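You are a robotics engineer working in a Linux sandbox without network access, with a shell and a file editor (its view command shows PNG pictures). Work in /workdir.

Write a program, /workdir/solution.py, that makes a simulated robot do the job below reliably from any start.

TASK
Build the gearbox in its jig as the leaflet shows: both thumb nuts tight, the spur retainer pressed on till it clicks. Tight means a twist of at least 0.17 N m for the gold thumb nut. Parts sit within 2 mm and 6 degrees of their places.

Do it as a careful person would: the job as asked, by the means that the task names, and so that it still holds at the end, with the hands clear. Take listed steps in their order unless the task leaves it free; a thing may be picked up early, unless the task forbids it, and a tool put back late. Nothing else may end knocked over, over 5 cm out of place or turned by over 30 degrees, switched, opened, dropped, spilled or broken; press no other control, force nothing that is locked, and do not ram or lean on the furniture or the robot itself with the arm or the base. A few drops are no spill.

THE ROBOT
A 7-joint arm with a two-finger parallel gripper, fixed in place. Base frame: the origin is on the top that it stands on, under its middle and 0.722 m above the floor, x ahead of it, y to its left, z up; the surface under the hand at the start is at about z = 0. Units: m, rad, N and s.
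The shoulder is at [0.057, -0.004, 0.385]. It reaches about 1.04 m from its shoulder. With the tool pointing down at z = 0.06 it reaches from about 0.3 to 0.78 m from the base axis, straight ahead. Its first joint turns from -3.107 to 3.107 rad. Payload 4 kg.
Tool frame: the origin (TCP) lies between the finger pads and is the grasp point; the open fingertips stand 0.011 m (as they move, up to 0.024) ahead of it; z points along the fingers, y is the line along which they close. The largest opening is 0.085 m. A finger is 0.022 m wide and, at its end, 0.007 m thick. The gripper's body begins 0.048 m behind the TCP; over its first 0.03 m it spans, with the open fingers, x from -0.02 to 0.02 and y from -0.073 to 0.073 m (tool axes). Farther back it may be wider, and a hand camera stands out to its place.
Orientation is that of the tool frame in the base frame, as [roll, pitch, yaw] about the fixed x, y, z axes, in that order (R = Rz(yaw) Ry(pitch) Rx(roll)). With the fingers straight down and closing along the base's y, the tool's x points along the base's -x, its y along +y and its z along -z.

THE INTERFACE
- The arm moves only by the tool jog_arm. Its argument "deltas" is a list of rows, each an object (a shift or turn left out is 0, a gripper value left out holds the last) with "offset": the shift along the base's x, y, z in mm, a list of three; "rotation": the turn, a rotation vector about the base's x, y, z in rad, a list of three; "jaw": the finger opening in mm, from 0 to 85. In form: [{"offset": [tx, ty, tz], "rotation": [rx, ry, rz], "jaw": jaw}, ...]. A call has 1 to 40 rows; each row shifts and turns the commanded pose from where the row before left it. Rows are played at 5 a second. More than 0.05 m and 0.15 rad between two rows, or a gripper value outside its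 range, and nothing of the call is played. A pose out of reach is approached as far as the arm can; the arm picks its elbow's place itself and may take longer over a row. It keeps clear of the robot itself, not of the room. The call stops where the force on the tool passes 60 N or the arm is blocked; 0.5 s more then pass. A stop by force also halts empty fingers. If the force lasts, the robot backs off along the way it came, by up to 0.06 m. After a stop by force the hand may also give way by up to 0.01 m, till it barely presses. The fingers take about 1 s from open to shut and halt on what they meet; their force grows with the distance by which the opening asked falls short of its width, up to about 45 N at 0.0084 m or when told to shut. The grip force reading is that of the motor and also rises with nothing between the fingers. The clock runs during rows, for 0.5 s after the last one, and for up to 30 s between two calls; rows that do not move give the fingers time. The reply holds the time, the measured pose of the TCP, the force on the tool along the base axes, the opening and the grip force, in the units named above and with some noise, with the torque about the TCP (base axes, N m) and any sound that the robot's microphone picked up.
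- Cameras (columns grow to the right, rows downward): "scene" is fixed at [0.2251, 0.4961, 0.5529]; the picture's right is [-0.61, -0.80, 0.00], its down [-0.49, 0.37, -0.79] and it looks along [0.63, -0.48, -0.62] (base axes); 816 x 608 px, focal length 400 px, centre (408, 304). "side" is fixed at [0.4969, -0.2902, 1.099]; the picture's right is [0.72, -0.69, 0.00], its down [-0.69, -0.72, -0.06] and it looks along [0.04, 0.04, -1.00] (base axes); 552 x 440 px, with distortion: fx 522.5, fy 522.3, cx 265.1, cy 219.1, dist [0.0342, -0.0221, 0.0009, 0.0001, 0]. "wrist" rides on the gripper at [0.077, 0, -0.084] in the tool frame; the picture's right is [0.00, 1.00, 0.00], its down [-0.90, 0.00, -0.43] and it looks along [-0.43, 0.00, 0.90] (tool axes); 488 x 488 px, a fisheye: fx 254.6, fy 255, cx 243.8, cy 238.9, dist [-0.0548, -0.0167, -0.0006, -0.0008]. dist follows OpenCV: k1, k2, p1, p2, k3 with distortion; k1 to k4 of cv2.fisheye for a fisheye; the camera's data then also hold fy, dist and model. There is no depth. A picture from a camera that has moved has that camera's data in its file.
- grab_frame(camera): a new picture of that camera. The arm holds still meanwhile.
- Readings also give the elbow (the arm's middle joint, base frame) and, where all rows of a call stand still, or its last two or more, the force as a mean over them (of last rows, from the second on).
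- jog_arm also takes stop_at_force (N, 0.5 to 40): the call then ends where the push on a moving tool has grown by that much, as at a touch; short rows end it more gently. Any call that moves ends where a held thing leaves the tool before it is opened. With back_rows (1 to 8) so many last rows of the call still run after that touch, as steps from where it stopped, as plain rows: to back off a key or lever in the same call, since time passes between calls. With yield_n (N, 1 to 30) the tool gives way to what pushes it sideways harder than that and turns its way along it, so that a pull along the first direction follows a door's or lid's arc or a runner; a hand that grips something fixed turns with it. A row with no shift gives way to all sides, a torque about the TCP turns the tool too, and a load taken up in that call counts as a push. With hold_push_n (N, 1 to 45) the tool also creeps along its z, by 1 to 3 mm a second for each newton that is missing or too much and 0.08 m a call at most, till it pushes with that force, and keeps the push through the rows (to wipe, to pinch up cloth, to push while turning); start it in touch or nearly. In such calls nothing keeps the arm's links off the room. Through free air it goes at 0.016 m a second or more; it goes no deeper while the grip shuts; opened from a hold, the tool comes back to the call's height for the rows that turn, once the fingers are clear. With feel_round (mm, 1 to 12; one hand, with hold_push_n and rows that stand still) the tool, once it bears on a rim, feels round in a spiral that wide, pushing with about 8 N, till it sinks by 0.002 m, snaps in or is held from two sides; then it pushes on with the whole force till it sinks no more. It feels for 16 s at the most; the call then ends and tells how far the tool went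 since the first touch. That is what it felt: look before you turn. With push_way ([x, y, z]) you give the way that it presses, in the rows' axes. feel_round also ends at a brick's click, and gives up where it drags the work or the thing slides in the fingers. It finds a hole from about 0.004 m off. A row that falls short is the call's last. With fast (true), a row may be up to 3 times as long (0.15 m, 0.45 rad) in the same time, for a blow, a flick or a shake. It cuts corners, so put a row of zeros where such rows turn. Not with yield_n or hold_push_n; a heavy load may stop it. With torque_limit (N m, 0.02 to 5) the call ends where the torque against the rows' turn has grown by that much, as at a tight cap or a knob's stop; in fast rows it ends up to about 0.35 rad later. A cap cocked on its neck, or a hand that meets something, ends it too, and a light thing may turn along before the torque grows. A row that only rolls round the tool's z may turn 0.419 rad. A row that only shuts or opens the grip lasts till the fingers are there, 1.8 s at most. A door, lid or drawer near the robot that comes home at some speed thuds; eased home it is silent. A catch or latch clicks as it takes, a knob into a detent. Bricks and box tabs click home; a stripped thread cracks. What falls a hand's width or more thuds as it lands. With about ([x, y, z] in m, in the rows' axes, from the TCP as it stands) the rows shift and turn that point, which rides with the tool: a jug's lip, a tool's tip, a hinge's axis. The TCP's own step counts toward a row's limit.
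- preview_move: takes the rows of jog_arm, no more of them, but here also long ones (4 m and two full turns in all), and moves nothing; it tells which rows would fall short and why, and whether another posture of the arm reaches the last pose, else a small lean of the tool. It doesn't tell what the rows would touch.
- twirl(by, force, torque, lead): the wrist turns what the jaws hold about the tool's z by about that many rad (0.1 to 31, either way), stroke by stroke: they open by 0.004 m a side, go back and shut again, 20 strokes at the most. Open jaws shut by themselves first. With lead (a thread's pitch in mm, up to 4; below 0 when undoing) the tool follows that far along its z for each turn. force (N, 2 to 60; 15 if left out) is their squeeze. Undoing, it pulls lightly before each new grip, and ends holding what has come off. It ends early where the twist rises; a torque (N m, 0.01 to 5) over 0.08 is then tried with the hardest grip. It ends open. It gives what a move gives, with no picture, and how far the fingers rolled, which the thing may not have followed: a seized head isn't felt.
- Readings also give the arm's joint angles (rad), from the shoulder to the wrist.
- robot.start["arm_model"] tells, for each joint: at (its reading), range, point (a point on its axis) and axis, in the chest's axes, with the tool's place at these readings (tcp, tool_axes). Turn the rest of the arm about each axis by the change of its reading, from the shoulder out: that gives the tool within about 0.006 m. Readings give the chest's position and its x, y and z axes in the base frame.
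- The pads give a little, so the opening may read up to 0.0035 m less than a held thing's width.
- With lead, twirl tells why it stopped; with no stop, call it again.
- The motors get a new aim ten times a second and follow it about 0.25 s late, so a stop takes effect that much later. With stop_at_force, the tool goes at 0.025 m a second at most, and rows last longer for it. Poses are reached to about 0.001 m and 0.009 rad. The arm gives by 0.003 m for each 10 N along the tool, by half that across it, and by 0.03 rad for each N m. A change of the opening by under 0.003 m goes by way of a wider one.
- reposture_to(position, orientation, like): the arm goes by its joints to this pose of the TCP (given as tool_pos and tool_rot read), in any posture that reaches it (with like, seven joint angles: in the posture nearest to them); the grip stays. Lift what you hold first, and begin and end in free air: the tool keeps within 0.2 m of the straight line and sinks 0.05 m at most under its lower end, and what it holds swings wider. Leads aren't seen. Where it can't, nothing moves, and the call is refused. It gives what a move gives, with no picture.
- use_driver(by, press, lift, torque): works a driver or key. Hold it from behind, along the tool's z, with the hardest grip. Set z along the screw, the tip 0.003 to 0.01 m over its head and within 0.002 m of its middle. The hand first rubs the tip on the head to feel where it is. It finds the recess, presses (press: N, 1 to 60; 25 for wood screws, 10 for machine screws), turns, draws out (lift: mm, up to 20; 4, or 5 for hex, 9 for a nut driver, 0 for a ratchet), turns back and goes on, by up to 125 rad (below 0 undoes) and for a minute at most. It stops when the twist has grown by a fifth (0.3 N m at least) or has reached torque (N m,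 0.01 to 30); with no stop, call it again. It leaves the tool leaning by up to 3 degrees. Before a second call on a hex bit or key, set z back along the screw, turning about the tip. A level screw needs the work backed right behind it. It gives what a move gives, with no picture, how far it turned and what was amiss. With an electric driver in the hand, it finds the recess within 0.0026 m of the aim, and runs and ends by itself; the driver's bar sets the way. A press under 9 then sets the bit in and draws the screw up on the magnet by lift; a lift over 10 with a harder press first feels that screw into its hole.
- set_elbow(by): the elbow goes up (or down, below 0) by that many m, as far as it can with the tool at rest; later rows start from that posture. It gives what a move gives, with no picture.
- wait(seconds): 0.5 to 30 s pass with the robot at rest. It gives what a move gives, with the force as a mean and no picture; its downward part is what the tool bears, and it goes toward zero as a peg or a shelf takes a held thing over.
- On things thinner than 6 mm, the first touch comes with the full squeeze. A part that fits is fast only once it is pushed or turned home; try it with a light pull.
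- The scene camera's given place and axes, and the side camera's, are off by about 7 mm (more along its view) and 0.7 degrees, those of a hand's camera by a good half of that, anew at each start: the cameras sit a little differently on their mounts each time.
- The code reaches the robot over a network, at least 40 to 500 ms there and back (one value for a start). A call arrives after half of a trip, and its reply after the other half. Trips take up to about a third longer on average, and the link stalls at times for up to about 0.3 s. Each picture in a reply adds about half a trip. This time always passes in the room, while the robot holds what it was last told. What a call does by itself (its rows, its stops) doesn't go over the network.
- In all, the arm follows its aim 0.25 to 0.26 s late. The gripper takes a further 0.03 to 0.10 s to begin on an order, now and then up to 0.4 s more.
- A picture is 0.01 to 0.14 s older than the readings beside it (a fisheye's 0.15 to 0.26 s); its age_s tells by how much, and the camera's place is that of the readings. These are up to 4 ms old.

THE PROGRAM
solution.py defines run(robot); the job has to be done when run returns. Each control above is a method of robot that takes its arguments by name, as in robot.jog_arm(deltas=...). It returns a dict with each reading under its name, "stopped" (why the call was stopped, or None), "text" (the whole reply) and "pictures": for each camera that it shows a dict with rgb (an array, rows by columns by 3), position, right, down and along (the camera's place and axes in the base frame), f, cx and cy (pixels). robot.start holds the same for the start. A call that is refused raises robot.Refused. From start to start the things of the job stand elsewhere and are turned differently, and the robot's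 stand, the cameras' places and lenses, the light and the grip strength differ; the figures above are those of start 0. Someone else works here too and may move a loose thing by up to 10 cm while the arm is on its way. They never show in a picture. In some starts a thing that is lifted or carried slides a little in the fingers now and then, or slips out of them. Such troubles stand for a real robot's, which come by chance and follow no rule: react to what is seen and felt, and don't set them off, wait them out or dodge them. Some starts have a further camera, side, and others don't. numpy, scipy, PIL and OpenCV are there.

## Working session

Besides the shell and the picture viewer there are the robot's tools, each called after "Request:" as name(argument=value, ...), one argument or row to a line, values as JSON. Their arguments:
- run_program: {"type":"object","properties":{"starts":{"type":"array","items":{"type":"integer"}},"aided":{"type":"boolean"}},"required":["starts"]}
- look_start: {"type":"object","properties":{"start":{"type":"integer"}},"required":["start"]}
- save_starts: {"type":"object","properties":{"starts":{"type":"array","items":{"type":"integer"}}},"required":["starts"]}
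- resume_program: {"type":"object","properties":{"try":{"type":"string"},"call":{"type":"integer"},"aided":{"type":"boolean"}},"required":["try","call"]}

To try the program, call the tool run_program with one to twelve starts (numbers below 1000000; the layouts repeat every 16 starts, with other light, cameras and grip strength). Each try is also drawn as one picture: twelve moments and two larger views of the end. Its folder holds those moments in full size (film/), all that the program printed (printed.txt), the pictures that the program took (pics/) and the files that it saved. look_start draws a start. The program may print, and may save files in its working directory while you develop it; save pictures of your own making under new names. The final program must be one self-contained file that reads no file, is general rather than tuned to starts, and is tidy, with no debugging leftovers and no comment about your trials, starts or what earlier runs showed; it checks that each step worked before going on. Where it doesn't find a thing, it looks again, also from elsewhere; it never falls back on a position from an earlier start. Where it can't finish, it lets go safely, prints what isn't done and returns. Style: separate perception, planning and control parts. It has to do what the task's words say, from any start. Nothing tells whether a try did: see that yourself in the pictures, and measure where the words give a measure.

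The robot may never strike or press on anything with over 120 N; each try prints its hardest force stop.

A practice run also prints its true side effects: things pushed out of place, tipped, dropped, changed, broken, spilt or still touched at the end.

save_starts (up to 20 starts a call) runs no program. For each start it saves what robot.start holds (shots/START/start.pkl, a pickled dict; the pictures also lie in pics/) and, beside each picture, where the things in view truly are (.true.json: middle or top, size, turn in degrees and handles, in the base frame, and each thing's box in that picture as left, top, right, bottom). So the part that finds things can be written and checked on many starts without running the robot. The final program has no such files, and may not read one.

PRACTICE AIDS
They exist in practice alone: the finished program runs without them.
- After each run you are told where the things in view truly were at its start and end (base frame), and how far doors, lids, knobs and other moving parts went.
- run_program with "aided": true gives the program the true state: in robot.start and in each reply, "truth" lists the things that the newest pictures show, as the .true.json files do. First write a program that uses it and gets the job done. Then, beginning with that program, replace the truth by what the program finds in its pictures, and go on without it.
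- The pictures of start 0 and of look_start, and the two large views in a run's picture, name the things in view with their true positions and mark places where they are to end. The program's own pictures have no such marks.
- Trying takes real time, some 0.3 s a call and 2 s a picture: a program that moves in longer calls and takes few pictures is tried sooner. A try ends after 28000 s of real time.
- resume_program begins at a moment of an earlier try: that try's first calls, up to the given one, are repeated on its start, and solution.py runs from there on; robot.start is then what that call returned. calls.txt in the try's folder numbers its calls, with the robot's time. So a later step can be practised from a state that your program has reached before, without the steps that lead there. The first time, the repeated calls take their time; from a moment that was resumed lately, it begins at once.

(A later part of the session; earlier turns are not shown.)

View /workdir/tmp/a.png

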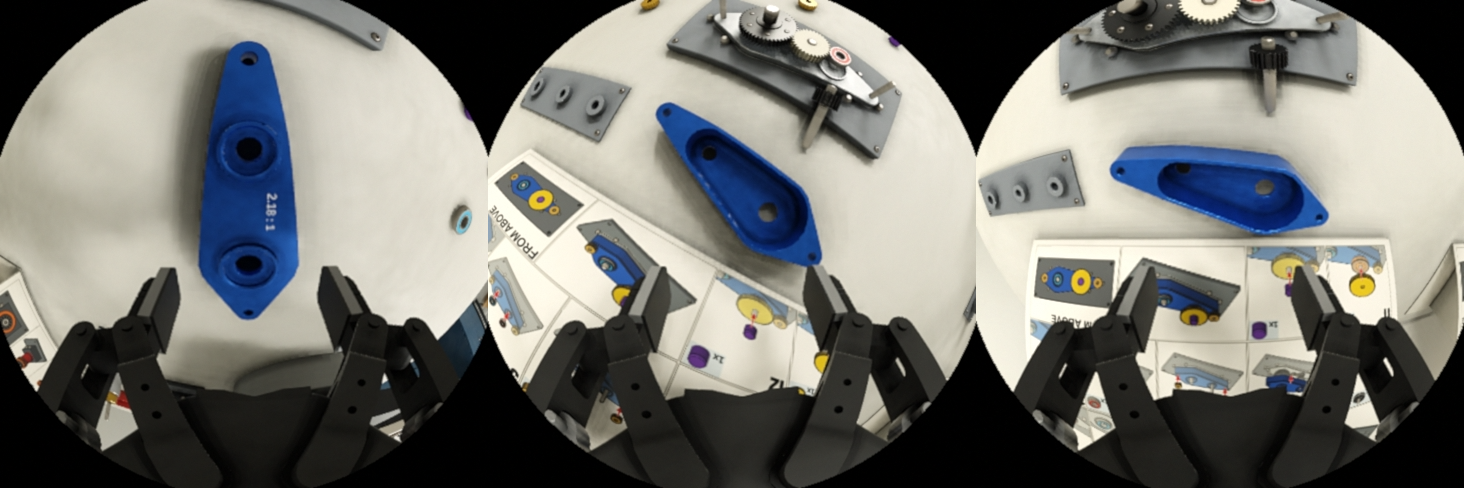

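```bash
cd /workdir; wc -l src/*.py; cat tmp/ed.py
```

```text
   158 src/a_head.py
   212 src/b_models.py
   247 src/c_camera.py
   215 src/e_fit.py
   260 src/g_survey.py
   177 src/m_plan.py
   218 src/n_grasp.py
   125 src/p_arm.py
   213 src/r_scout.py
   241 src/t_fitter.py
    19 src/x_job.py
  2085 total
import sys
def sub(f,a,b,n=1):
    s=open('/workdir/'+f).read(); assert s.count(a)==n,(f,a[:60],s.count(a)); open('/workdir/'+f,'w').write(s.replace(a,b))
def cut(f,a,b,new):
    s=open('/workdir/'+f).read(); assert s.count(a)==1,(f,a,s.count(a)); i=s.index(a); j=s.index(b,i) if b else len(s)
    open('/workdir/'+f,'w').write(s[:i]+new+s[j:])
```

```bash
cd /workdir; cat src/a_head.py src/b_models.py
```

```text
"""Builds the leaflet's gearbox in its jig, guided by the hand camera and by touch.

Lengths are in millimetres, angles in radians and forces in newtons.
The file runs from models over perception, planning and control to the job itself.
"""
import itertools
from contextlib import suppress
from dataclasses import dataclass, replace
from functools import cache, cached_property, lru_cache

import cv2
import numpy as np
from scipy import ndimage
from scipy.optimize import least_squares
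from scipy.spatial import ConvexHull, cKDTree
from scipy.spatial.transform import Rotation

# ======================================================================================
# Geometry
# ======================================================================================

X, Y, UP = np.eye(3)


def wrap(angle):
    return (angle + np.pi) % (2 * np.pi) - np.pi


def norm(v):
    return np.linalg.norm(v, axis=-1)


def unit(v):
    return v / (norm(v)[..., None] + 1e-12)


def rot(vector):
    return Rotation.from_rotvec(vector).as_matrix()


def rotvec(matrix):
    return Rotation.from_matrix(matrix).as_rotvec()


def bearing_of(v):
    return np.arctan2(v[1], v[0])


def spokes(count):
    """Evenly spread level unit vectors."""
    angle = np.arange(count) * 2 * np.pi / count
    return np.c_[np.cos(angle), np.sin(angle), np.zeros(count)]


class Pose:
    """A rigid frame; `a @ b` chains frames and `a(points)` maps points out of it."""

    def __init__(self, p=(0, 0, 0), R=np.eye(3)):
        self.p, self.R = np.array(p, float), np.array(R, float)

    def __matmul__(self, other):
        return Pose(self(other.p), self.R @ other.R)

    def __call__(self, points):
        return np.asarray(points, float) @ self.R.T + self.p

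    def local(self, points):
        return (np.asarray(points, float) - self.p) @ self.R

    def inverse(self):
        return Pose(-self.p @ self.R, self.R.T)

    def shifted(self, offset):
        return Pose(self.p + offset, self.R)

    def turned(self, vector, about):
        turn = rot(vector)
        return Pose(about + turn @ (self.p - about), turn @ self.R)

    def angle_to(self, other):
        return np.arccos(np.clip(((self.R * other.R).sum() - 1) / 2, -1, 1))

    def is_near(self, other, distance, angle):
        return norm(self.p - other.p) < distance and self.angle_to(other) < angle

    @property
    def yaw(self):
        return bearing_of(self.R[:, 0])

    @property
    def axis(self):
        return self.R[:, 2]

    @property
    def tilt(self):
        return np.arccos(np.clip(self.R[2, 2], -1, 1))


def level_pose(x, y, z, yaw=0.0):
    return Pose((x, y, z), rot(yaw * UP))


def attitude(heading, lean=0.0):
    """Tool axes: camera side toward `heading`, fingers swung from the vertical toward it by `lean`."""
    return rot(heading * UP) @ np.diag([1.0, -1.0, -1.0]) @ rot(lean * Y)


def along_polygon(corners, spacing):
    """Evenly spaced points of a counter-clockwise polygon, and its outward normals there."""
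    sides = np.roll(corners, -1, 0) - corners
    starts = np.r_[0, np.cumsum(norm(sides))]
    at = np.arange(spacing / 2, starts[-1], spacing)
    side = np.searchsorted(starts, at) - 1
    way = unit(sides)[side]
    return corners[side] + way * (at - starts[side])[:, None], np.c_[way[:, 1], -way[:, 0]]


def polygon_distance(points, corners):
    """Signed distance of points from a convex counter-clockwise polygon."""
    way = unit(np.roll(corners, -1, 0) - corners)
    outward = np.c_[way[:, 1], -way[:, 0]]
    return (points[..., :2] @ outward.T - (corners * outward).sum(1)).max(-1)


def rectangle(length, width):
    return np.array([[1, -1], [1, 1], [-1, 1], [-1, -1]]) * [length / 2, width / 2]


def at_height(points, z):
    return np.concatenate([points[..., :2], np.full(points.shape[:-1] + (1,), float(z))], -1)


def joined(clouds):
    return np.concatenate([np.zeros((0, 3)), *clouds])


def distances(points, cloud):
    """From each point to the nearest one of a cloud."""
    return cKDTree(cloud).query(points)[0]


def prism_points(corners, low, high, spacing):
    """Points on the top and the sides of an upright prism."""
    grid = np.stack(np.meshgrid(*map(np.arange, corners.min(0), corners.max(0), (spacing, spacing))), -1)
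    rim = np.r_[along_polygon(corners, spacing)[0], corners]
    return np.concatenate([at_height(grid[polygon_distance(grid, corners) < 0], high)]
                          + [at_height(rim, z) for z in np.arange(high, low, -spacing)])


def cylinder_points(radius, low, high, spacing):
    """Points all over an upright cylinder."""
    def ring(r, z):
        return spokes(int(2 * np.pi * r / spacing) + 3) * r + z * UP
    levels = np.linspace(low, high, int((high - low) / spacing) + 2)
    return np.concatenate([ring(radius, z) for z in levels]
                          + [ring(r, z) for r in np.arange(radius - spacing, 0, -spacing) for z in (low, high)])


# ======================================================================================
# Models: the kit and the robot
# ======================================================================================

HALF_OUTLINE = np.array([[85.5, 1.9], [84.4, 5.2], [81.2, 7.9], [42.3, 28.0], [33.1, 29.5],
                         [-42.7, 17.0], [-78.1, 8.9], [-82.6, 7.2], [-85.4, 2.7]])
OUTLINE = np.r_[HALF_OUTLINE, HALF_OUTLINE[::-1] * [1, -1]]   # of case, cover and the line on the jig
JIG_PLATE, JIG_HEIGHT = rectangle(222, 94), 12.0
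JIG_PINS = [(x, y * side, 0) for x, y in ((-91, 0), (-58, 17), (62, 24), (91, 0)) for side in (-1, 1)]
JIG_CLOUD = joined([prism_points(JIG_PLATE, -JIG_HEIGHT, 0, 4.5), *(cylinder_points(4, 0, 8, 4) + p for p in JIG_PINS)])
RACK_PLATE, RACK_HEIGHT, RACK_BOSSES = rectangle(175, 58), 5.0, (-62, 0, 62)
SHAFT_X, IDLER_X, DIFF_X, STUD_X = -34.0, -7.0, 33.0, 77.0     # stations along the case
CASE_TOP, BOSS_TOP, STUD_TOP, COVER_HEIGHT = 9.0, 17.0, 51.0, 27.0


@dataclass(frozen=True)
class Body:
    """An upright cylinder in a part's frame or, with no radius, the OUTLINE prism.

    `cue` tells how its inside differs from its outside in a picture: a colour ("-" before it where
    the colour is outside), "dark", "light" or just "edge". `rings` are (radius, cue) on its end faces.
    """
    radius: float
    low: float
    high: float
    cue: str
    rings: tuple = ()
    x: float = 0.0
    teeth: float = 0.0          # how far they stand out of the radius
    hollow: bool = False
    weight: float = 1.0         # of its edges in a fit

    @cached_property
    def rim(self):
        """Points round the body at z = 0, and the outward normals there."""
        if not self.radius:
            return tuple(at_height(flat, 0) for flat in along_polygon(OUTLINE, 4.0))
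        outward = spokes(int(max(16, 2.4 * self.radius)))
        return outward * self.radius + self.x * X, outward

    def hides(self, points, eye):
        """Which points lie behind the body, seen from `eye`."""
        rim, outward = self.rim
        normals = np.r_[outward[::2], [UP, -UP]]
        limits = np.r_[(rim * outward).sum(1)[::2] - 0.03 * self.radius, self.high, -self.low] - 0.2
        closing = (eye - points) @ normals.T + 1e-9
        crossing = (limits - points @ normals.T) / closing
        return np.where(closing < 0, crossing, 0).max(1) < np.where(closing > 0, crossing, 1).min(1)


@dataclass(frozen=True)
class Hold:
    """A place for the fingers: two upright lines on a part, `width` apart, from `low` to `high`."""
    width: float
    low: float = 0.0
    high: float = 0.0
    tips: tuple = ()            # heights for the fingertips over the part's foot, the best first
    x: float = 0.0
    sides: int = 1              # from how many sides a part that isn't round can be taken here
    firm: float = 8.0           # the length of contact at which the part can't swing between the pads
    loose: bool = False         # a pinch across the part as it lies, which may turn it

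    @property
    def opening(self):
        return self.width + (6 if self.loose else 10)


@dataclass(frozen=True, eq=False)
class Kind:
    """A kind of part. Its frame has the origin under its middle and z up, as it is built in."""
    name: str
    colour: str
    bodies: tuple
    holds: tuple
    reversible: bool = False    # the same either way up
    rests: tuple = (np.pi / 2,)     # the tilts at which it can lie once it has fallen over

    @cached_property
    def height(self):
        return max(body.high for body in self.bodies)

    @cached_property
    def is_round(self):
        return all(body.radius for body in self.bodies)

    @cached_property
    def widest(self):
        return max(self.bodies, key=lambda body: body.radius or np.inf)

    @cached_property
    def radius(self):
        return self.widest.radius + self.widest.teeth or OUTLINE.max()

    @cached_property
    def middle(self):
        return (self.widest.low + self.widest.high) / 2 * UP

    @cached_property
    def cloud(self):
        return np.concatenate([cylinder_points(b.radius + b.teeth, b.low, b.high, 3.5) + b.x * X if b.radius
                               else prism_points(OUTLINE, -0.1, b.high, 4.5) for b in self.bodies])


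CASE = Kind("gearbox case", "", (
    Body(0, 0, CASE_TOP, "edge"),
    Body(14.1, CASE_TOP, 12.8, "light", ((11.6, "dark"),), SHAFT_X),
    Body(17.1, CASE_TOP, 12.8, "light", ((14.6, "dark"),), DIFF_X),
    Body(8, CASE_TOP, BOSS_TOP, "light", ((4.0, "dark"),), IDLER_X),
    *(Body(3, CASE_TOP, STUD_TOP, "edge", (), x) for x in (-STUD_X, STUD_X))),
    (Hold(16, CASE_TOP, BOSS_TOP, (10.2,), IDLER_X, 24), Hold(59, 0, CASE_TOP, (1.5,), 31, 2)))
COVER = Kind("gearbox cover", "blue", (
    Body(0, 0, COVER_HEIGHT, "blue"),
    Body(14.2, COVER_HEIGHT, 31, "edge", (), SHAFT_X, hollow=True),
    Body(17.2, COVER_HEIGHT, 31, "edge", (), DIFF_X, hollow=True),
    *(Body(radius, COVER_HEIGHT, COVER_HEIGHT, "dark", (), x)
      for x, radius in ((-STUD_X, 3), (SHAFT_X, 5.4), (DIFF_X, 7.3), (STUD_X, 3)))),
    (Hold(59, 0, COVER_HEIGHT, (2, 5, 10, 14), 31, 2, 25),))
BLUE_BEARING = Kind("large blue bearing", "cyan", (
    Body(14, 0, 8, "edge", ((11.8, "cyan"), (8.0, "-cyan"), (6.4, "dark"))),), (Hold(28, 0, 8, (3.0, 1.5)),), True)
RED_BEARING = Kind("small red bearing", "red", (
    Body(11, 0, 8, "edge", ((9.1, "red"), (5.7, "-red"), (3.9, "dark"))),), (Hold(22, 0, 8, (3.0, 1.5)),), True)
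PIN = Kind("idler pin", "", (Body(3.8, 0.6, 21.4, "edge"),), (Hold(8, 0, 22, (9.5, 14, 1.5)),), True)
IDLER = Kind("idler gear", "", (
    Body(15.6, 0, 12, "light", ((3.7, "dark"),), teeth=0.9),), (Hold(31, 0, 12, (2, 7)),), True)
DIFF = Kind("differential gear", "black", (
    Body(6, 0, 8, "edge"), Body(23.2, 8, 20, "edge", teeth=1.0), Body(23.2, 8, 20, "black", teeth=1.0, weight=0.3),
    Body(6, 20, 41.2, "edge"), Body(5.2, 42, 42, "edge", weight=4.0)),
    (Hold(12, 20, 42, (24,)), Hold(47, 8, 20, (6,))), rests=(2.23, 0.425))
SHAFT = Kind("top shaft", "black", (
    Body(4, 0, 8, "edge"), Body(10.6, 8, 20, "edge", teeth=0.8), Body(10.6, 8, 20, "black", teeth=0.8, weight=0.3),
    Body(3.9, 20, 61.6, "edge")),
    (Hold(8, 20, 62, (35, 24, 48)),), rests=(1.73,))
NUT = Kind("gold thumb nut", "gold", (
    Body(7.6, 0, 2.4, "gold", ((2.9, "dark"),)), Body(10.4, 2.4, 12, "gold", ((2.9, "dark"),), teeth=0.5)),
    (Hold(22, 2.4, 12, (3,)),), rests=(np.pi / 2, np.pi))
SLIPPER = Kind("slipper plate", "orange", (
    Body(18.7, 0, 8, "orange", ((3.7, "dark"),)),), (Hold(38, 0, 8, (1.5,)),), True)
SPUR = Kind("yellow spur gear", "yellow", (
    Body(27, 0, 8, "yellow", ((3.7, "dark"),), teeth=0.9),), (Hold(53, 0, 8, (1.5,)),), True)
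RETAINER = Kind("spur retainer", "purple", (
    Body(4, 0, 0, "dark"), Body(7.7, 0, 14, "purple", teeth=0.5)), (Hold(16.5, 0, 14, (3,)),), rests=(np.pi / 2, np.pi))
RACK_BOSS = Kind("boss of the rack", "", (Body(10.4, RACK_HEIGHT, 13, "edge", ((4.5, "dark"),)),), ())


@dataclass(frozen=True, eq=False)
class Step:
    """A part's place: its station along the case and the height of its foot over the jig."""
    kind: Kind
    x: float
    z: float
    entry: float                # how far over its place it first meets other parts
    guided: float               # how far over its place it can be let go without falling off
    proud: float = 0.0          # how far over its place it rests until it is fastened


STEPS = (Step(CASE, 0, 0, 9, 5.5),
         Step(BLUE_BEARING, DIFF_X, 9, 4, 5.5), Step(RED_BEARING, SHAFT_X, 9, 4, 5.5),
         Step(PIN, IDLER_X, 9, 8, 5), Step(IDLER, IDLER_X, 17, 14, 10),
         Step(DIFF, DIFF_X, 9, 12, 5), Step(SHAFT, SHAFT_X, 9, 12, 5),
         Step(COVER, 0, 9, 62, 37),
         Step(NUT, STUD_X, 36, 15, 11, 6), Step(NUT, -STUD_X, 36, 15, 11, 6),
         Step(BLUE_BEARING, DIFF_X, 36, 15, 10), Step(RED_BEARING, SHAFT_X, 36, 35, 30),
         Step(SLIPPER, SHAFT_X, 44, 27, 22), Step(SPUR, SHAFT_X, 52, 19, 14),
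         Step(RETAINER, SHAFT_X, 60, 11, 8, 4))


@lru_cache
def assembly(count, station=None):
    """The gearbox after so many steps, or just the round parts on one of its stations, as one part."""
    steps = [step for step in STEPS[:count] if station is None or step.kind.is_round and step.x == station]
    return Kind("gearbox", "", tuple(replace(body, x=body.x + step.x, low=body.low + step.z, high=body.high + step.z)
                                     for step in steps for body in step.kind.bodies), ())


LEAFLET_WIDTH = 422.0
CEILING = 280.0                                                # nothing on the table stands taller
SHOULDER = np.array([60.0, 0.0, 385.0])
UPPER_ARM, FOREARM, HAND = 421.0, 314.5, 310.0
OPEN, PAD_HALF_WIDTH = 85.0, 11.0
NOMINAL_MOUNT = Pose((77, 0, -84), rot(-0.445 * Y) @ rot(np.pi / 2 * UP))
ROBOT_STAND = joined([prism_points(rectangle(220, 345) + [17, 45], 65, 102, 12), cylinder_points(108, 0, 65, 15),
                      cylinder_points(50, 100, 400, 15) + at_height(SHOULDER, 0),
                      cylinder_points(30, 100, 400, 15) + [-55, 170, 0]])
ROBOT_MARGIN = joined([cylinder_points(140, 200, 750, 30) + at_height(SHOULDER, 0),     # where the arm won't go
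                       cylinder_points(90, 100, 750, 30) + [-55, 170, 0]])


def tip_reach(opening):
    """How far the fingertips stand ahead of the TCP."""
    return np.interp(opening, [0, 10, 20, 30, 40, 50, 60, 70, 85],
                     [24.0, 24.4, 24.2, 23.5, 22.4, 20.8, 18.9, 16.2, 10.9])


@lru_cache
def hand_boxes(opening, closing_to=None):
    """The hand as boxes (low corner, high corner) in the tool frame, from the fingertips back."""
    inner = opening if closing_to is None else closing_to
    gap, half, tip, heel = inner / 2, opening / 2, tip_reach(inner), -70 - 0.28 * opening
    links = zip(np.linspace(half + 31, min(61 + half / 4, 67), 4)[1:], np.linspace(tip - 53, heel + 5, 4))
    finger = np.array([[[-11, gap, tip - 9], [11, half + 7.5, tip]],
                       [[-11, gap, tip - 42], [11, half + 14, tip - 7]],
                       [[-19, gap, heel], [19, half + 31, tip - 41]],
                       *([[-14, gap, heel], [14, y, z]] for y, z in links)])
    body = [[[-20, -46, -100], [20, 46, -50]], [[-39, -39, -240], [39, 39, -95]],
            [[-57, -22, -132], [-35, 22, -81]], [[35, -17, -130], [108, 17, -78]],
            [[35, -47, -177], [82, 47, -133]], [[-55, -55, -360], [55, 55, -240]]]
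    return np.r_[np.stack([finger, np.sort(finger * [1, -1, 1], axis=1)], 1).reshape(-1, 2, 3), body]


HAND_CLEARANCES = np.r_[[1.5] * 12, [6.0] * 6]                  # for each of these boxes
```

```bash
cd /workdir; cat src/c_camera.py src/e_fit.py
```

```text
# ======================================================================================
# Perception: pictures and the camera's calibration
# ======================================================================================

# For each colour: its hue and the spread of it in degrees, and the least saturation that counts.
HUES = {"red": (4, 20, 0.08), "orange": (27.5, 12, 0.15), "gold": (43, 18, 0.15), "yellow": (54, 12, 0.17),
        "cyan": (193, 22, 0.08), "blue": (218, 18, 0.2), "purple": (272, 32, 0.1)}


def sample(image, pixels):
    """Bilinear look-up at pixel positions of any shape."""
    flat = pixels.reshape(-1, 2).astype(np.float32)
    grid = np.r_[flat, np.zeros((-len(flat) % 1024 or 1024, 2), np.float32)].reshape(-1, 1024, 2)
    values = cv2.remap(image, grid, None, cv2.INTER_LINEAR, borderMode=cv2.BORDER_REPLICATE)
    return values.reshape((-1,) + image.shape[2:])[:len(flat)].reshape(pixels.shape[:-1] + image.shape[2:])


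def blur(image, sigma):
    return cv2.GaussianBlur(image, (0, 0), sigma)


def ramp(value, zero, one):
    return np.clip((value - zero) / (one - zero), 0, 1)


def likeness(image, colour):
    """How much each pixel of a white-balanced picture has a colour, from 0 to 1."""
    hue, saturation, value = cv2.split(cv2.cvtColor(image, cv2.COLOR_RGB2HSV))
    saturation = saturation * value / (value + 0.08)
    if colour == "black":
        return ramp(value, 0.62, 0.25) * ramp(saturation, 0.45, 0.25)
    middle, spread, least = HUES[colour]
    return ramp(abs((hue - middle + 180) % 360 - 180), spread, spread / 2) * ramp(saturation, least, least + 0.45)


class Camera:
    """The hand's fisheye camera and its place on the tool."""

    def __init__(self, picture):
        self.focal = np.array([picture["f"], picture["fy"]])
        self.centre = np.array([picture["cx"], picture["cy"]])
        self.poly = np.r_[np.asarray(picture["dist"])[::-1], 1.0]
        self.mount = NOMINAL_MOUNT
        rows, columns = picture["rgb"].shape[:2]
        self.pixel_rays = self.rays(np.stack(np.meshgrid(np.arange(columns), np.arange(rows)), -1))
        self.masks = {}

    def remount(self, mount):
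        self.mount, self.masks = mount, {}

    def project(self, points):
        off_axis = np.hypot(points[..., 0], points[..., 1]) + 1e-9
        angle = np.minimum(np.arctan2(off_axis, points[..., 2]), 1.45)
        scale = angle * np.polyval(self.poly, angle * angle) / off_axis
        return self.centre + self.focal * points[..., :2] * scale[..., None]

    def rays(self, pixels):
        flat = (pixels - self.centre) / self.focal
        angle = bent = norm(flat) + 1e-9
        for _ in range(8):
            angle = np.minimum(bent / np.polyval(self.poly, angle * angle), 1.5)
        return np.concatenate([flat * (np.sin(angle) / bent)[..., None], np.cos(angle)[..., None]], -1)

    def behind_hand(self, points, opening, margin=0.0):
        """Which points (tool frame) the fingers or the palm hide."""
        eye = self.mount.p
        step = 1 / (points - eye + 1e-9)
        hidden = np.zeros(points.shape[:-1], bool)
        for low, high in hand_boxes(opening)[:-4]:
            a, b = (low - margin - eye) * step, (high + margin - eye) * step
            enter, leave = np.minimum(a, b).max(-1), np.maximum(a, b).min(-1)
            hidden |= (enter < leave) & (enter < 1) & (leave > 0)
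        return hidden

    def clear_pixels(self, opening):
        """1 where a picture shows the room, 0 on the hand, outside the lens and along the frame."""
        key = round(opening)
        if key not in self.masks:
            hand = self.behind_hand(self.mount(self.pixel_rays * 1000), opening, 2.0)
            self.masks[key] = np.pad(np.float32((self.pixel_rays[..., 2] > np.cos(1.08)) & ~hand)[1:-1, 1:-1], 1)
        return self.masks[key]


class View:
    """One picture with the tool pose at which it was taken."""

    def __init__(self, camera, rgb, tool, opening):
        self.camera, self.rgb, self.tool, self.opening = camera, rgb, tool, opening

    @property
    def pose(self):
        return self.tool @ self.camera.mount

    @property
    def clear(self):
        return self.camera.clear_pixels(self.opening)

    @cached_property
    def shade(self):
        """Logarithm of the brightness."""
        return np.log(self.rgb.mean(2, dtype=np.float32) + 20)

    @property
    def balanced(self):
        """The picture scaled so that the table is a neutral 1."""
        pixels = self.rgb[::4, ::4][self.clear[::4, ::4] > 0]
        light = pixels[(pixels.min(1) >= np.median(pixels.min(1)))]
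        unclipped = light[light.max(1) < 250]
        return self.rgb / np.median(unclipped if len(unclipped) > 100 else light, 0).astype(np.float32)

    @lru_cache(maxsize=16)
    def layer(self, colour):
        """The picture's likeness to a colour or, given none, its brightness without soft shadows."""
        if colour:
            return blur(likeness(self.balanced, colour), 0.6)
        return 1.6 * (blur(self.shade, 0.6) - 0.85 * blur(self.shade, 2.5))

    def project(self, points):
        return self.camera.project(self.pose.local(points))

    def sees(self, points):
        return sample(self.clear, self.project(points)) > 0.99

    def on_level(self, pixels, z):
        """Where the rays of these pixels meet the level z."""
        pose = self.pose
        rays = self.camera.rays(pixels) @ pose.R.T
        return pose.p + rays * ((z - pose.p[2]) / np.minimum(rays[..., 2], -1e-3))[..., None]


class Chart:
    """A square grid of cells over the table."""

    def __init__(self, centre, half, cell):
        self.cell = cell
        ticks = np.arange(-half, half + cell / 2, cell)
        self.xy = np.stack(np.meshgrid(ticks, ticks), -1) + centre[:2]

    def pixels(self, view, z):
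        return view.project(at_height(self.xy, z))

    def slopes(self, view, z):
        """The view's edges on the level z, as vectors toward the light side with lengths up to 1."""
        pixels = self.pixels(view, z)
        shade = blur(sample(blur(view.shade, 0.7), pixels), 0.8)
        slope = np.stack(np.gradient(shade)[::-1], -1)
        clear = cv2.erode(sample(view.clear, pixels), np.ones((5, 5))) > 0.99
        return slope / (norm(slope)[..., None] + 0.04) * clear[..., None]

    def marks(self, points):
        """1 on the cells that the points fall into."""
        edges = [np.r_[ticks, ticks[-1] + self.cell] - self.cell / 2 for ticks in (self.xy[:, 0, 1], self.xy[0, :, 0])]
        return np.float32(np.histogram2d(points[:, 1], points[:, 0], edges)[0] > 0)

    def match(self, field, corners, yaws):
        """For each cell, the best score and yaw of a polygon: along marks, or darker than the table on slopes."""
        points, normals = along_polygon(corners, self.cell)
        half = int(norm(points).max() / self.cell) + 2
        layers = cv2.split(blur(np.float32(field), 1.0))
        best, best_yaw = np.full(field.shape[:2], -np.inf), np.zeros(field.shape[:2])
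        for yaw in yaws:
            turn = rot(yaw * UP)[:2, :2]
            column, row = (np.round(points @ turn.T / self.cell).astype(int) + half).T
            kernel = np.zeros((2 * half + 1, 2 * half + 1, len(layers)), np.float32)
            np.add.at(kernel, (row, column), (normals @ turn.T if len(layers) > 1 else 1) / len(points))
            score = sum(cv2.filter2D(layer, -1, kernel[..., index], borderType=cv2.BORDER_CONSTANT)
                        for index, layer in enumerate(layers))
            best_yaw[score > best], best = yaw, np.maximum(best, score)
        return best, best_yaw

    def peaks(self, score, yaws=None, z=0.0, count=1, apart=20.0):
        """Level poses at the highest peaks of a score."""
        row, column = np.nonzero((score == ndimage.maximum_filter(score, int(2 * apart / self.cell))) & (score > 0))
        order = np.argsort(-score[row, column])[:count]
        return [level_pose(*self.xy[cell], z, 0.0 if yaws is None else yaws[cell])
                for cell in zip(row[order], column[order])]


def thin_light_lines(view):
    """Sub-pixel points on the middles of thin light lines."""
    gx, gy, xx, xy, yy = (ndimage.gaussian_filter(view.shade, 1.0, order=order, truncate=6)
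                          for order in ((0, 1), (1, 0), (0, 2), (1, 1), (2, 0)))
    bend = (xx + yy) / 2 - np.hypot((xx - yy) / 2, xy)
    angle = 0.5 * np.arctan2(2 * xy, xx - yy) + np.pi / 2
    across = np.stack([np.cos(angle), np.sin(angle)], -1)
    step = -across * ((gx * across[..., 0] + gy * across[..., 1]) / np.minimum(bend, -1e-9))[..., None]
    row, column = np.nonzero((bend < -0.02) & (abs(step).max(-1) <= 0.55) & (view.clear > 0))
    return np.c_[column, row] + step[row, column]


def trace_outline(view, pixels, jig):
    """Follows the white outline near a guess of the jig: the share of it seen, its pixels, a better guess."""
    points = jig.local(view.on_level(pixels, JIG_HEIGHT))
    near = abs(polygon_distance(points, OUTLINE)) < 14
    pixels, points = pixels[near], points[near]

    def moved(x, chosen):
        return level_pose(x[0], x[1], 0, x[2] / 80).local(chosen) * (1 + x[3] / 80)

    x = np.zeros(4)
    for gate in (9.0, 5.0, 2.5, 1.2):
        close = abs(polygon_distance(moved(x, points), OUTLINE)) < gate
        if close.sum() < 40:
            return 0.0, pixels[:0], jig
        x = least_squares(lambda x: polygon_distance(moved(x, points[close]), OUTLINE), x,
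                          loss="cauchy", f_scale=gate / 3).x
    close = abs(polygon_distance(moved(x, points), OUTLINE)) < 0.7
    gaps = cKDTree(moved(x, points[close])[:, :2]).query(along_polygon(OUTLINE, 3.0)[0])[0]
    return np.mean(gaps < 2.0), pixels[close], jig @ level_pose(x[0], x[1], 0, x[2] / 80)


def spot_jig(view, guess=None):
    """Looks for the jig's plate and then for the outline on it; gives what trace_outline gives."""
    guesses, turns = [guess], np.radians([-3, 0, 3])
    if guess is None:
        chart = Chart(view.pose.p, 560, 3.0)
        plates = chart.match(chart.slopes(view, JIG_HEIGHT), JIG_PLATE, np.radians(np.arange(0, 180, 4)))
        guesses, turns = chart.peaks(*plates, count=3, apart=60), np.radians(np.r_[-12:13:3, 168:193:3])
    pixels = thin_light_lines(view)
    traces = [(0.0, pixels[:0], guess)]
    for rough in guesses:
        chart = Chart(rough.p, 150, 2.0)
        lines = chart.match(chart.marks(view.on_level(pixels, JIG_HEIGHT)), OUTLINE, rough.yaw + turns)
        traces += [trace_outline(view, pixels, pose) for pose in chart.peaks(*lines, JIG_HEIGHT, 2, 8)]
    return max(traces, key=lambda trace: trace[0])


def calibrate(camera, traces, jig):
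    """Fits the camera's mount and the jig's pose to outlines (view, pixels); also gives the misfit."""
    rays = [(view.tool, camera.rays(pixels[::2])) for view, pixels in traces]

    def unpack(x):
        return NOMINAL_MOUNT @ Pose(x[:3], rot(x[3:6] / 500)), jig @ level_pose(x[6], x[7], 0, x[8] / 100)

    def misfits(x):
        mount, plate = unpack(x)
        errors = []
        for tool, ray in rays:
            eye = plate.inverse() @ tool @ mount
            way = ray @ eye.R.T
            errors.append(polygon_distance(eye.p - way * (eye.p[2] / way[:, 2:]), OUTLINE) * 150 / eye.p[2])
        return np.concatenate(errors + [0.15 * x[:6]])

    fit = least_squares(misfits, least_squares(misfits, np.zeros(9)).x, loss="soft_l1", f_scale=0.3, max_nfev=20)
    return (*unpack(fit.x), np.median(abs(fit.fun)))


# ======================================================================================
# Perception: fitting a part's model to pictures
# ======================================================================================

SHADES = ("edge", "dark", "light")      # the cues that go by brightness


@dataclass(eq=False)
class Part:
    kind: Kind
    pose: Pose = None
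    score: float = 0.0          # how well the pictures bore this pose out, up to about 1
    disturbed: bool = False     # it fell or was knocked, so it may lie anyhow and on anything
    setbacks: int = 0
    misses: int = 0             # failed grips in a row; after a few, something else may have been taken for it

    @property
    def middle(self):
        return self.pose(self.kind.middle)

    @property
    def cloud(self):
        return self.pose(self.kind.cloud)

    def hides(self, points, eye):
        points, eye = self.pose.local(points), self.pose.local(eye)
        return np.any([body.hides(points, eye) for body in self.kind.bodies if not body.hollow], 0)

    def edges(self, eye):
        """Cues, points, tangents, outward normals, weights and teeth along the edges that show from `eye`."""
        kind, eye = self.kind, self.pose.local(eye)
        edges = [([cue] * len(points), points, along, outward, [body.weight] * len(points),
                  [body.teeth * (cue == body.cue)] * len(points))
                 for body in kind.bodies for cue, points, along, outward in contours(body, eye) if len(points)]
        cues, points, along, outward, weight, teeth = map(np.concatenate, zip(*edges))
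        cues[(cues == kind.widest.cue) & (cues == kind.colour)
             & kind.widest.hides(points + outward + 50 * unit(points - eye), eye)] = "edge"
        return cues, self.pose(points), along @ self.pose.R.T, outward @ self.pose.R.T, weight, teeth


def contours(body, eye):
    """The edges of a body as seen from `eye` in its frame: (cue, points, tangents, outward normals)."""
    rim, outward = body.rim
    along, facing = np.cross(UP, outward), ((eye - rim) * outward).sum(1) > 0
    for z, face_shows in ((body.high, eye[2] > body.high), (body.low, eye[2] < body.low)):
        if not face_shows and body.low < body.high:
            yield body.cue.replace("light", "edge"), rim[facing] + z * UP, along[facing], outward[facing]
        elif face_shows:
            shown = ~facing | (body.cue in SHADES)
            yield body.cue, rim[shown] + z * UP, along[shown], outward[shown]
            for radius, cue in body.rings:
                ways = spokes(int(max(16, 2.4 * radius)))
                yield cue, ways * radius + [body.x, 0, z], np.cross(UP, ways), ways
    if body.radius:
        toward = at_height(eye - body.x * X, 0)
        heights = np.arange(body.low + 1, body.high, 2.5)[:, None]
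        for side in (-1, 1):
            way = rot(side * np.arccos(min(body.radius / (norm(toward) + 1e-9), 1)) * UP) @ unit(toward)
            yield (body.cue.replace("light", "edge"), way * body.radius + body.x * X + heights * UP,
                   0 * heights + UP, 0 * heights + way)


def agreement(cue, step):
    """How well the step from outside to inside an edge bears out its cue."""
    if cue in SHADES:
        contrast = step / (abs(step) + 0.15)
        return {"edge": abs(contrast), "dark": -contrast, "light": contrast}[cue]
    return -step if cue[0] == "-" else step


class Probes:
    """Pairs of pixels across a part's edges, which rate many small moves of the part at once.

    A move is a weighted sum of `freedoms`: rows of a shift and a turn about the part's middle.
    """

    def __init__(self, part, views, freedoms, slack=0.0, blockers=()):
        self.groups, expected = [], 0.0
        for view in views:
            eye = view.pose.p
            cues, points, along, outward, weight, teeth = part.edges(eye)
            across = np.cross(along, unit(points - eye))
            weight *= norm(across) * np.where(cues == "edge", 0.5, 1.0)
            for other in (part, *blockers):
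                weight[other.hides(points, eye)] = 0
            span = np.maximum(1.1 * norm(points - eye) / view.camera.focal[0], teeth) + slack
            across = unit(across) * (np.sign((across * outward).sum(1)) * span)[:, None]
            shifts = freedoms[:, None, :3] + np.cross(freedoms[:, None, 3:], points - part.middle)
            flow = (view.project(points + 0.01 * shifts) - view.project(points)) * 100
            pairs = view.project(np.stack([points - across, points + across]))
            expected += weight.sum()
            weight *= view.sees(points)
            for cue in sorted(set(cues[weight > 0])):
                used = (cues == cue) & (weight > 0)
                layer = view.layer("" if cue in SHADES else cue.lstrip("-"))
                self.groups.append((cue, layer, np.float32(pairs[:, used]), np.float32(flow[:, used]), weight[used]))
        self.total = max(sum(group[-1].sum() for group in self.groups), 0.4 * expected, 1.0)

    def rate(self, moves):
        scores = np.zeros(len(moves))
        for cue, layer, pairs, flow, weight in self.groups:
            inside, outside = sample(layer, pairs[:, None] + np.tensordot(np.float32(moves), flow, 1))
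            scores += agreement(cue, inside - outside) @ weight
        return scores / self.total


def freedoms_of(shifts=(), turns=()):
    return np.array([np.r_[shift, 0, 0, 0] for shift in shifts] + [np.r_[0, 0, 0, turn] for turn in turns])


def moved(part, move, score):
    return Part(part.kind, part.pose.turned(move[3:], part.middle).shifted(move[:3]), score)


def scan(part, views, reach, step, blockers=(), ways=(X, Y)):
    """The best pose on a grid of shifts."""
    ticks = np.arange(-round(reach / step), round(reach / step) + 1) * step
    moves, freedoms = np.stack(np.meshgrid(ticks, ticks), -1).reshape(-1, 2), freedoms_of(ways)
    scores = Probes(part, views, freedoms, 0.3 * step, blockers).rate(moves)
    return moved(part, moves[scores.argmax()] @ freedoms, scores.max())


def refine(part, views, freedoms, blockers=()):
    """The best pose within a few lengths of each freedom, by drawing ever closer round the best moves."""
    random = np.random.default_rng(0)
    probes = Probes(part, views, freedoms, 0.0, blockers)
    mean, spread = np.zeros(len(freedoms)), np.eye(len(freedoms))
    for _ in range(5 + len(freedoms)):
        draws = random.multivariate_normal(0 * mean, spread, 25 * len(freedoms))
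        moves = mean + np.r_[draws, -draws]
        best = moves[np.argsort(0.002 * norm(moves) ** 2 - probes.rate(moves))[:len(moves) // 7]]
        mean, spread = best.mean(0), 0.15 * spread + (best - mean).T @ (best - mean) / len(best)
    return moved(part, mean @ freedoms, probes.rate(mean[None])[0])


def level_freedoms(kind):
    return freedoms_of([X, Y], [] if kind.is_round else [0.02 * UP])


def best_of(fits):
    return max(fits, key=lambda fit: fit.score)


def prominence(part, views):
    """How much better the model fits in its place than in the best places beside it."""
    beside = spokes(24)[:, :2] * min(part.kind.radius + 10, 25)
    return part.score - max(np.sort(Probes(part, views, freedoms_of([X, Y])).rate(beside))[-6:].mean(), 0)


def nearest_views(views, point, count):
    return sorted((view for view in views if view.sees(point)), key=lambda view: norm(view.pose.p - point))[:count]


def fit_level(part, views, reach, blockers=()):
    """The part's best place within `reach`, at its present height and tilt."""
    step = max(min(norm(view.pose.p - part.middle) for view in views) / 170, reach / 14)
    turns = [0.0] if part.kind.is_round else np.linspace(-1, 1, 5) * reach / 150
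    rough = best_of(scan(Part(part.kind, part.pose.turned(turn * UP, part.middle)), views, reach, step, blockers)
                    for turn in turns)
    return refine(rough, views, level_freedoms(part.kind), blockers)


def fit_anew(part, views, reach, blockers=()):
    """Like fit_level, but leaves a known place only for one that fits clearly better."""
    near = refine(part, views, 0.7 * level_freedoms(part.kind), blockers)
    far = fit_level(part, views, reach, blockers)
    return far if far.score > near.score + 0.08 or far.pose.is_near(near.pose, 1, 0.02) else near


def resting(kind, place, bearing, tilt):
    """The part with its middle over a place, tipped toward a bearing and touching the level of that place."""
    axes = rot(bearing * UP) @ rot(tilt * Y)
    return Part(kind, Pose(at_height(place - axes @ kind.middle, place[2] - (kind.cloud @ axes[2]).min()), axes))


def fit_tipped(kind, place, views, reach, blockers=()):
    """The best pose of a round part that has fallen over or leans on something."""
    def rough(*tilts):
        guesses = [resting(kind, place, bearing_of(way), tilt) for tilt in tilts
                   for way in spokes(1 if tilt == np.pi else int(6 + kind.height * np.sin(tilt) / 2.5))]
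        return sorted((scan(guess, views, reach, reach / 8, blockers) for guess in guesses),
                      key=lambda fit: -fit.score)[:3]

    swivel = freedoms_of([X, Y], [3 / max(kind.radius, kind.height) * UP])
    lying = [refine(refine(fit, views, 1.5 * swivel, blockers), views, swivel, blockers)
             for tilt in kind.rests for fit in rough(tilt)]
    leaning = [fit_freely(fit, views, blockers) for fit in rough(0.4, 0.8)]
    leaning = [fit for fit in leaning if fit.pose.tilt > 0.2 and fit.cloud[:, 2].min() > -2.5]
    return best_of(Part(kind, fit.pose, fit.score - handicap)     # with more freedom, chance fits better
                   for fits, handicap in ((lying, 0.02), (leaning, 0.06)) for fit in fits)


def fit_askew(part, views, blockers=()):
    """The best pose of a long part that may lean on something."""
    fit = fit_freely(fit_freely(part, views, blockers), views, blockers)
    return Part(part.kind, fit.pose, fit.score - 0.06)


def fit_freely(part, views, blockers=()):
    """Refines a pose in place, height and tilt, which takes views from more than one side."""
    turns = part.pose.R.T[:2 if part.kind.is_round else 3] * 2 / max(part.kind.radius, 0.6 * part.kind.height)
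    for scale in (1.5, 0.7):
        part = refine(part, views, scale * freedoms_of(np.eye(3), turns), blockers)
    return part


def fit_held(part, view, pinch):
    """The pose of a long part between the fingers, where it may have swung about the point `pinch`."""
    def swung(angle):
        guess = Part(part.kind, part.pose.turned(angle * view.tool.R[:, 1], pinch))
        return replace(guess, score=refine(guess, [view], freedoms_of([UP])).score - 0.06 * (angle != 0))

    return best_of(map(swung, np.radians(np.arange(-32, 33, 2))))
```

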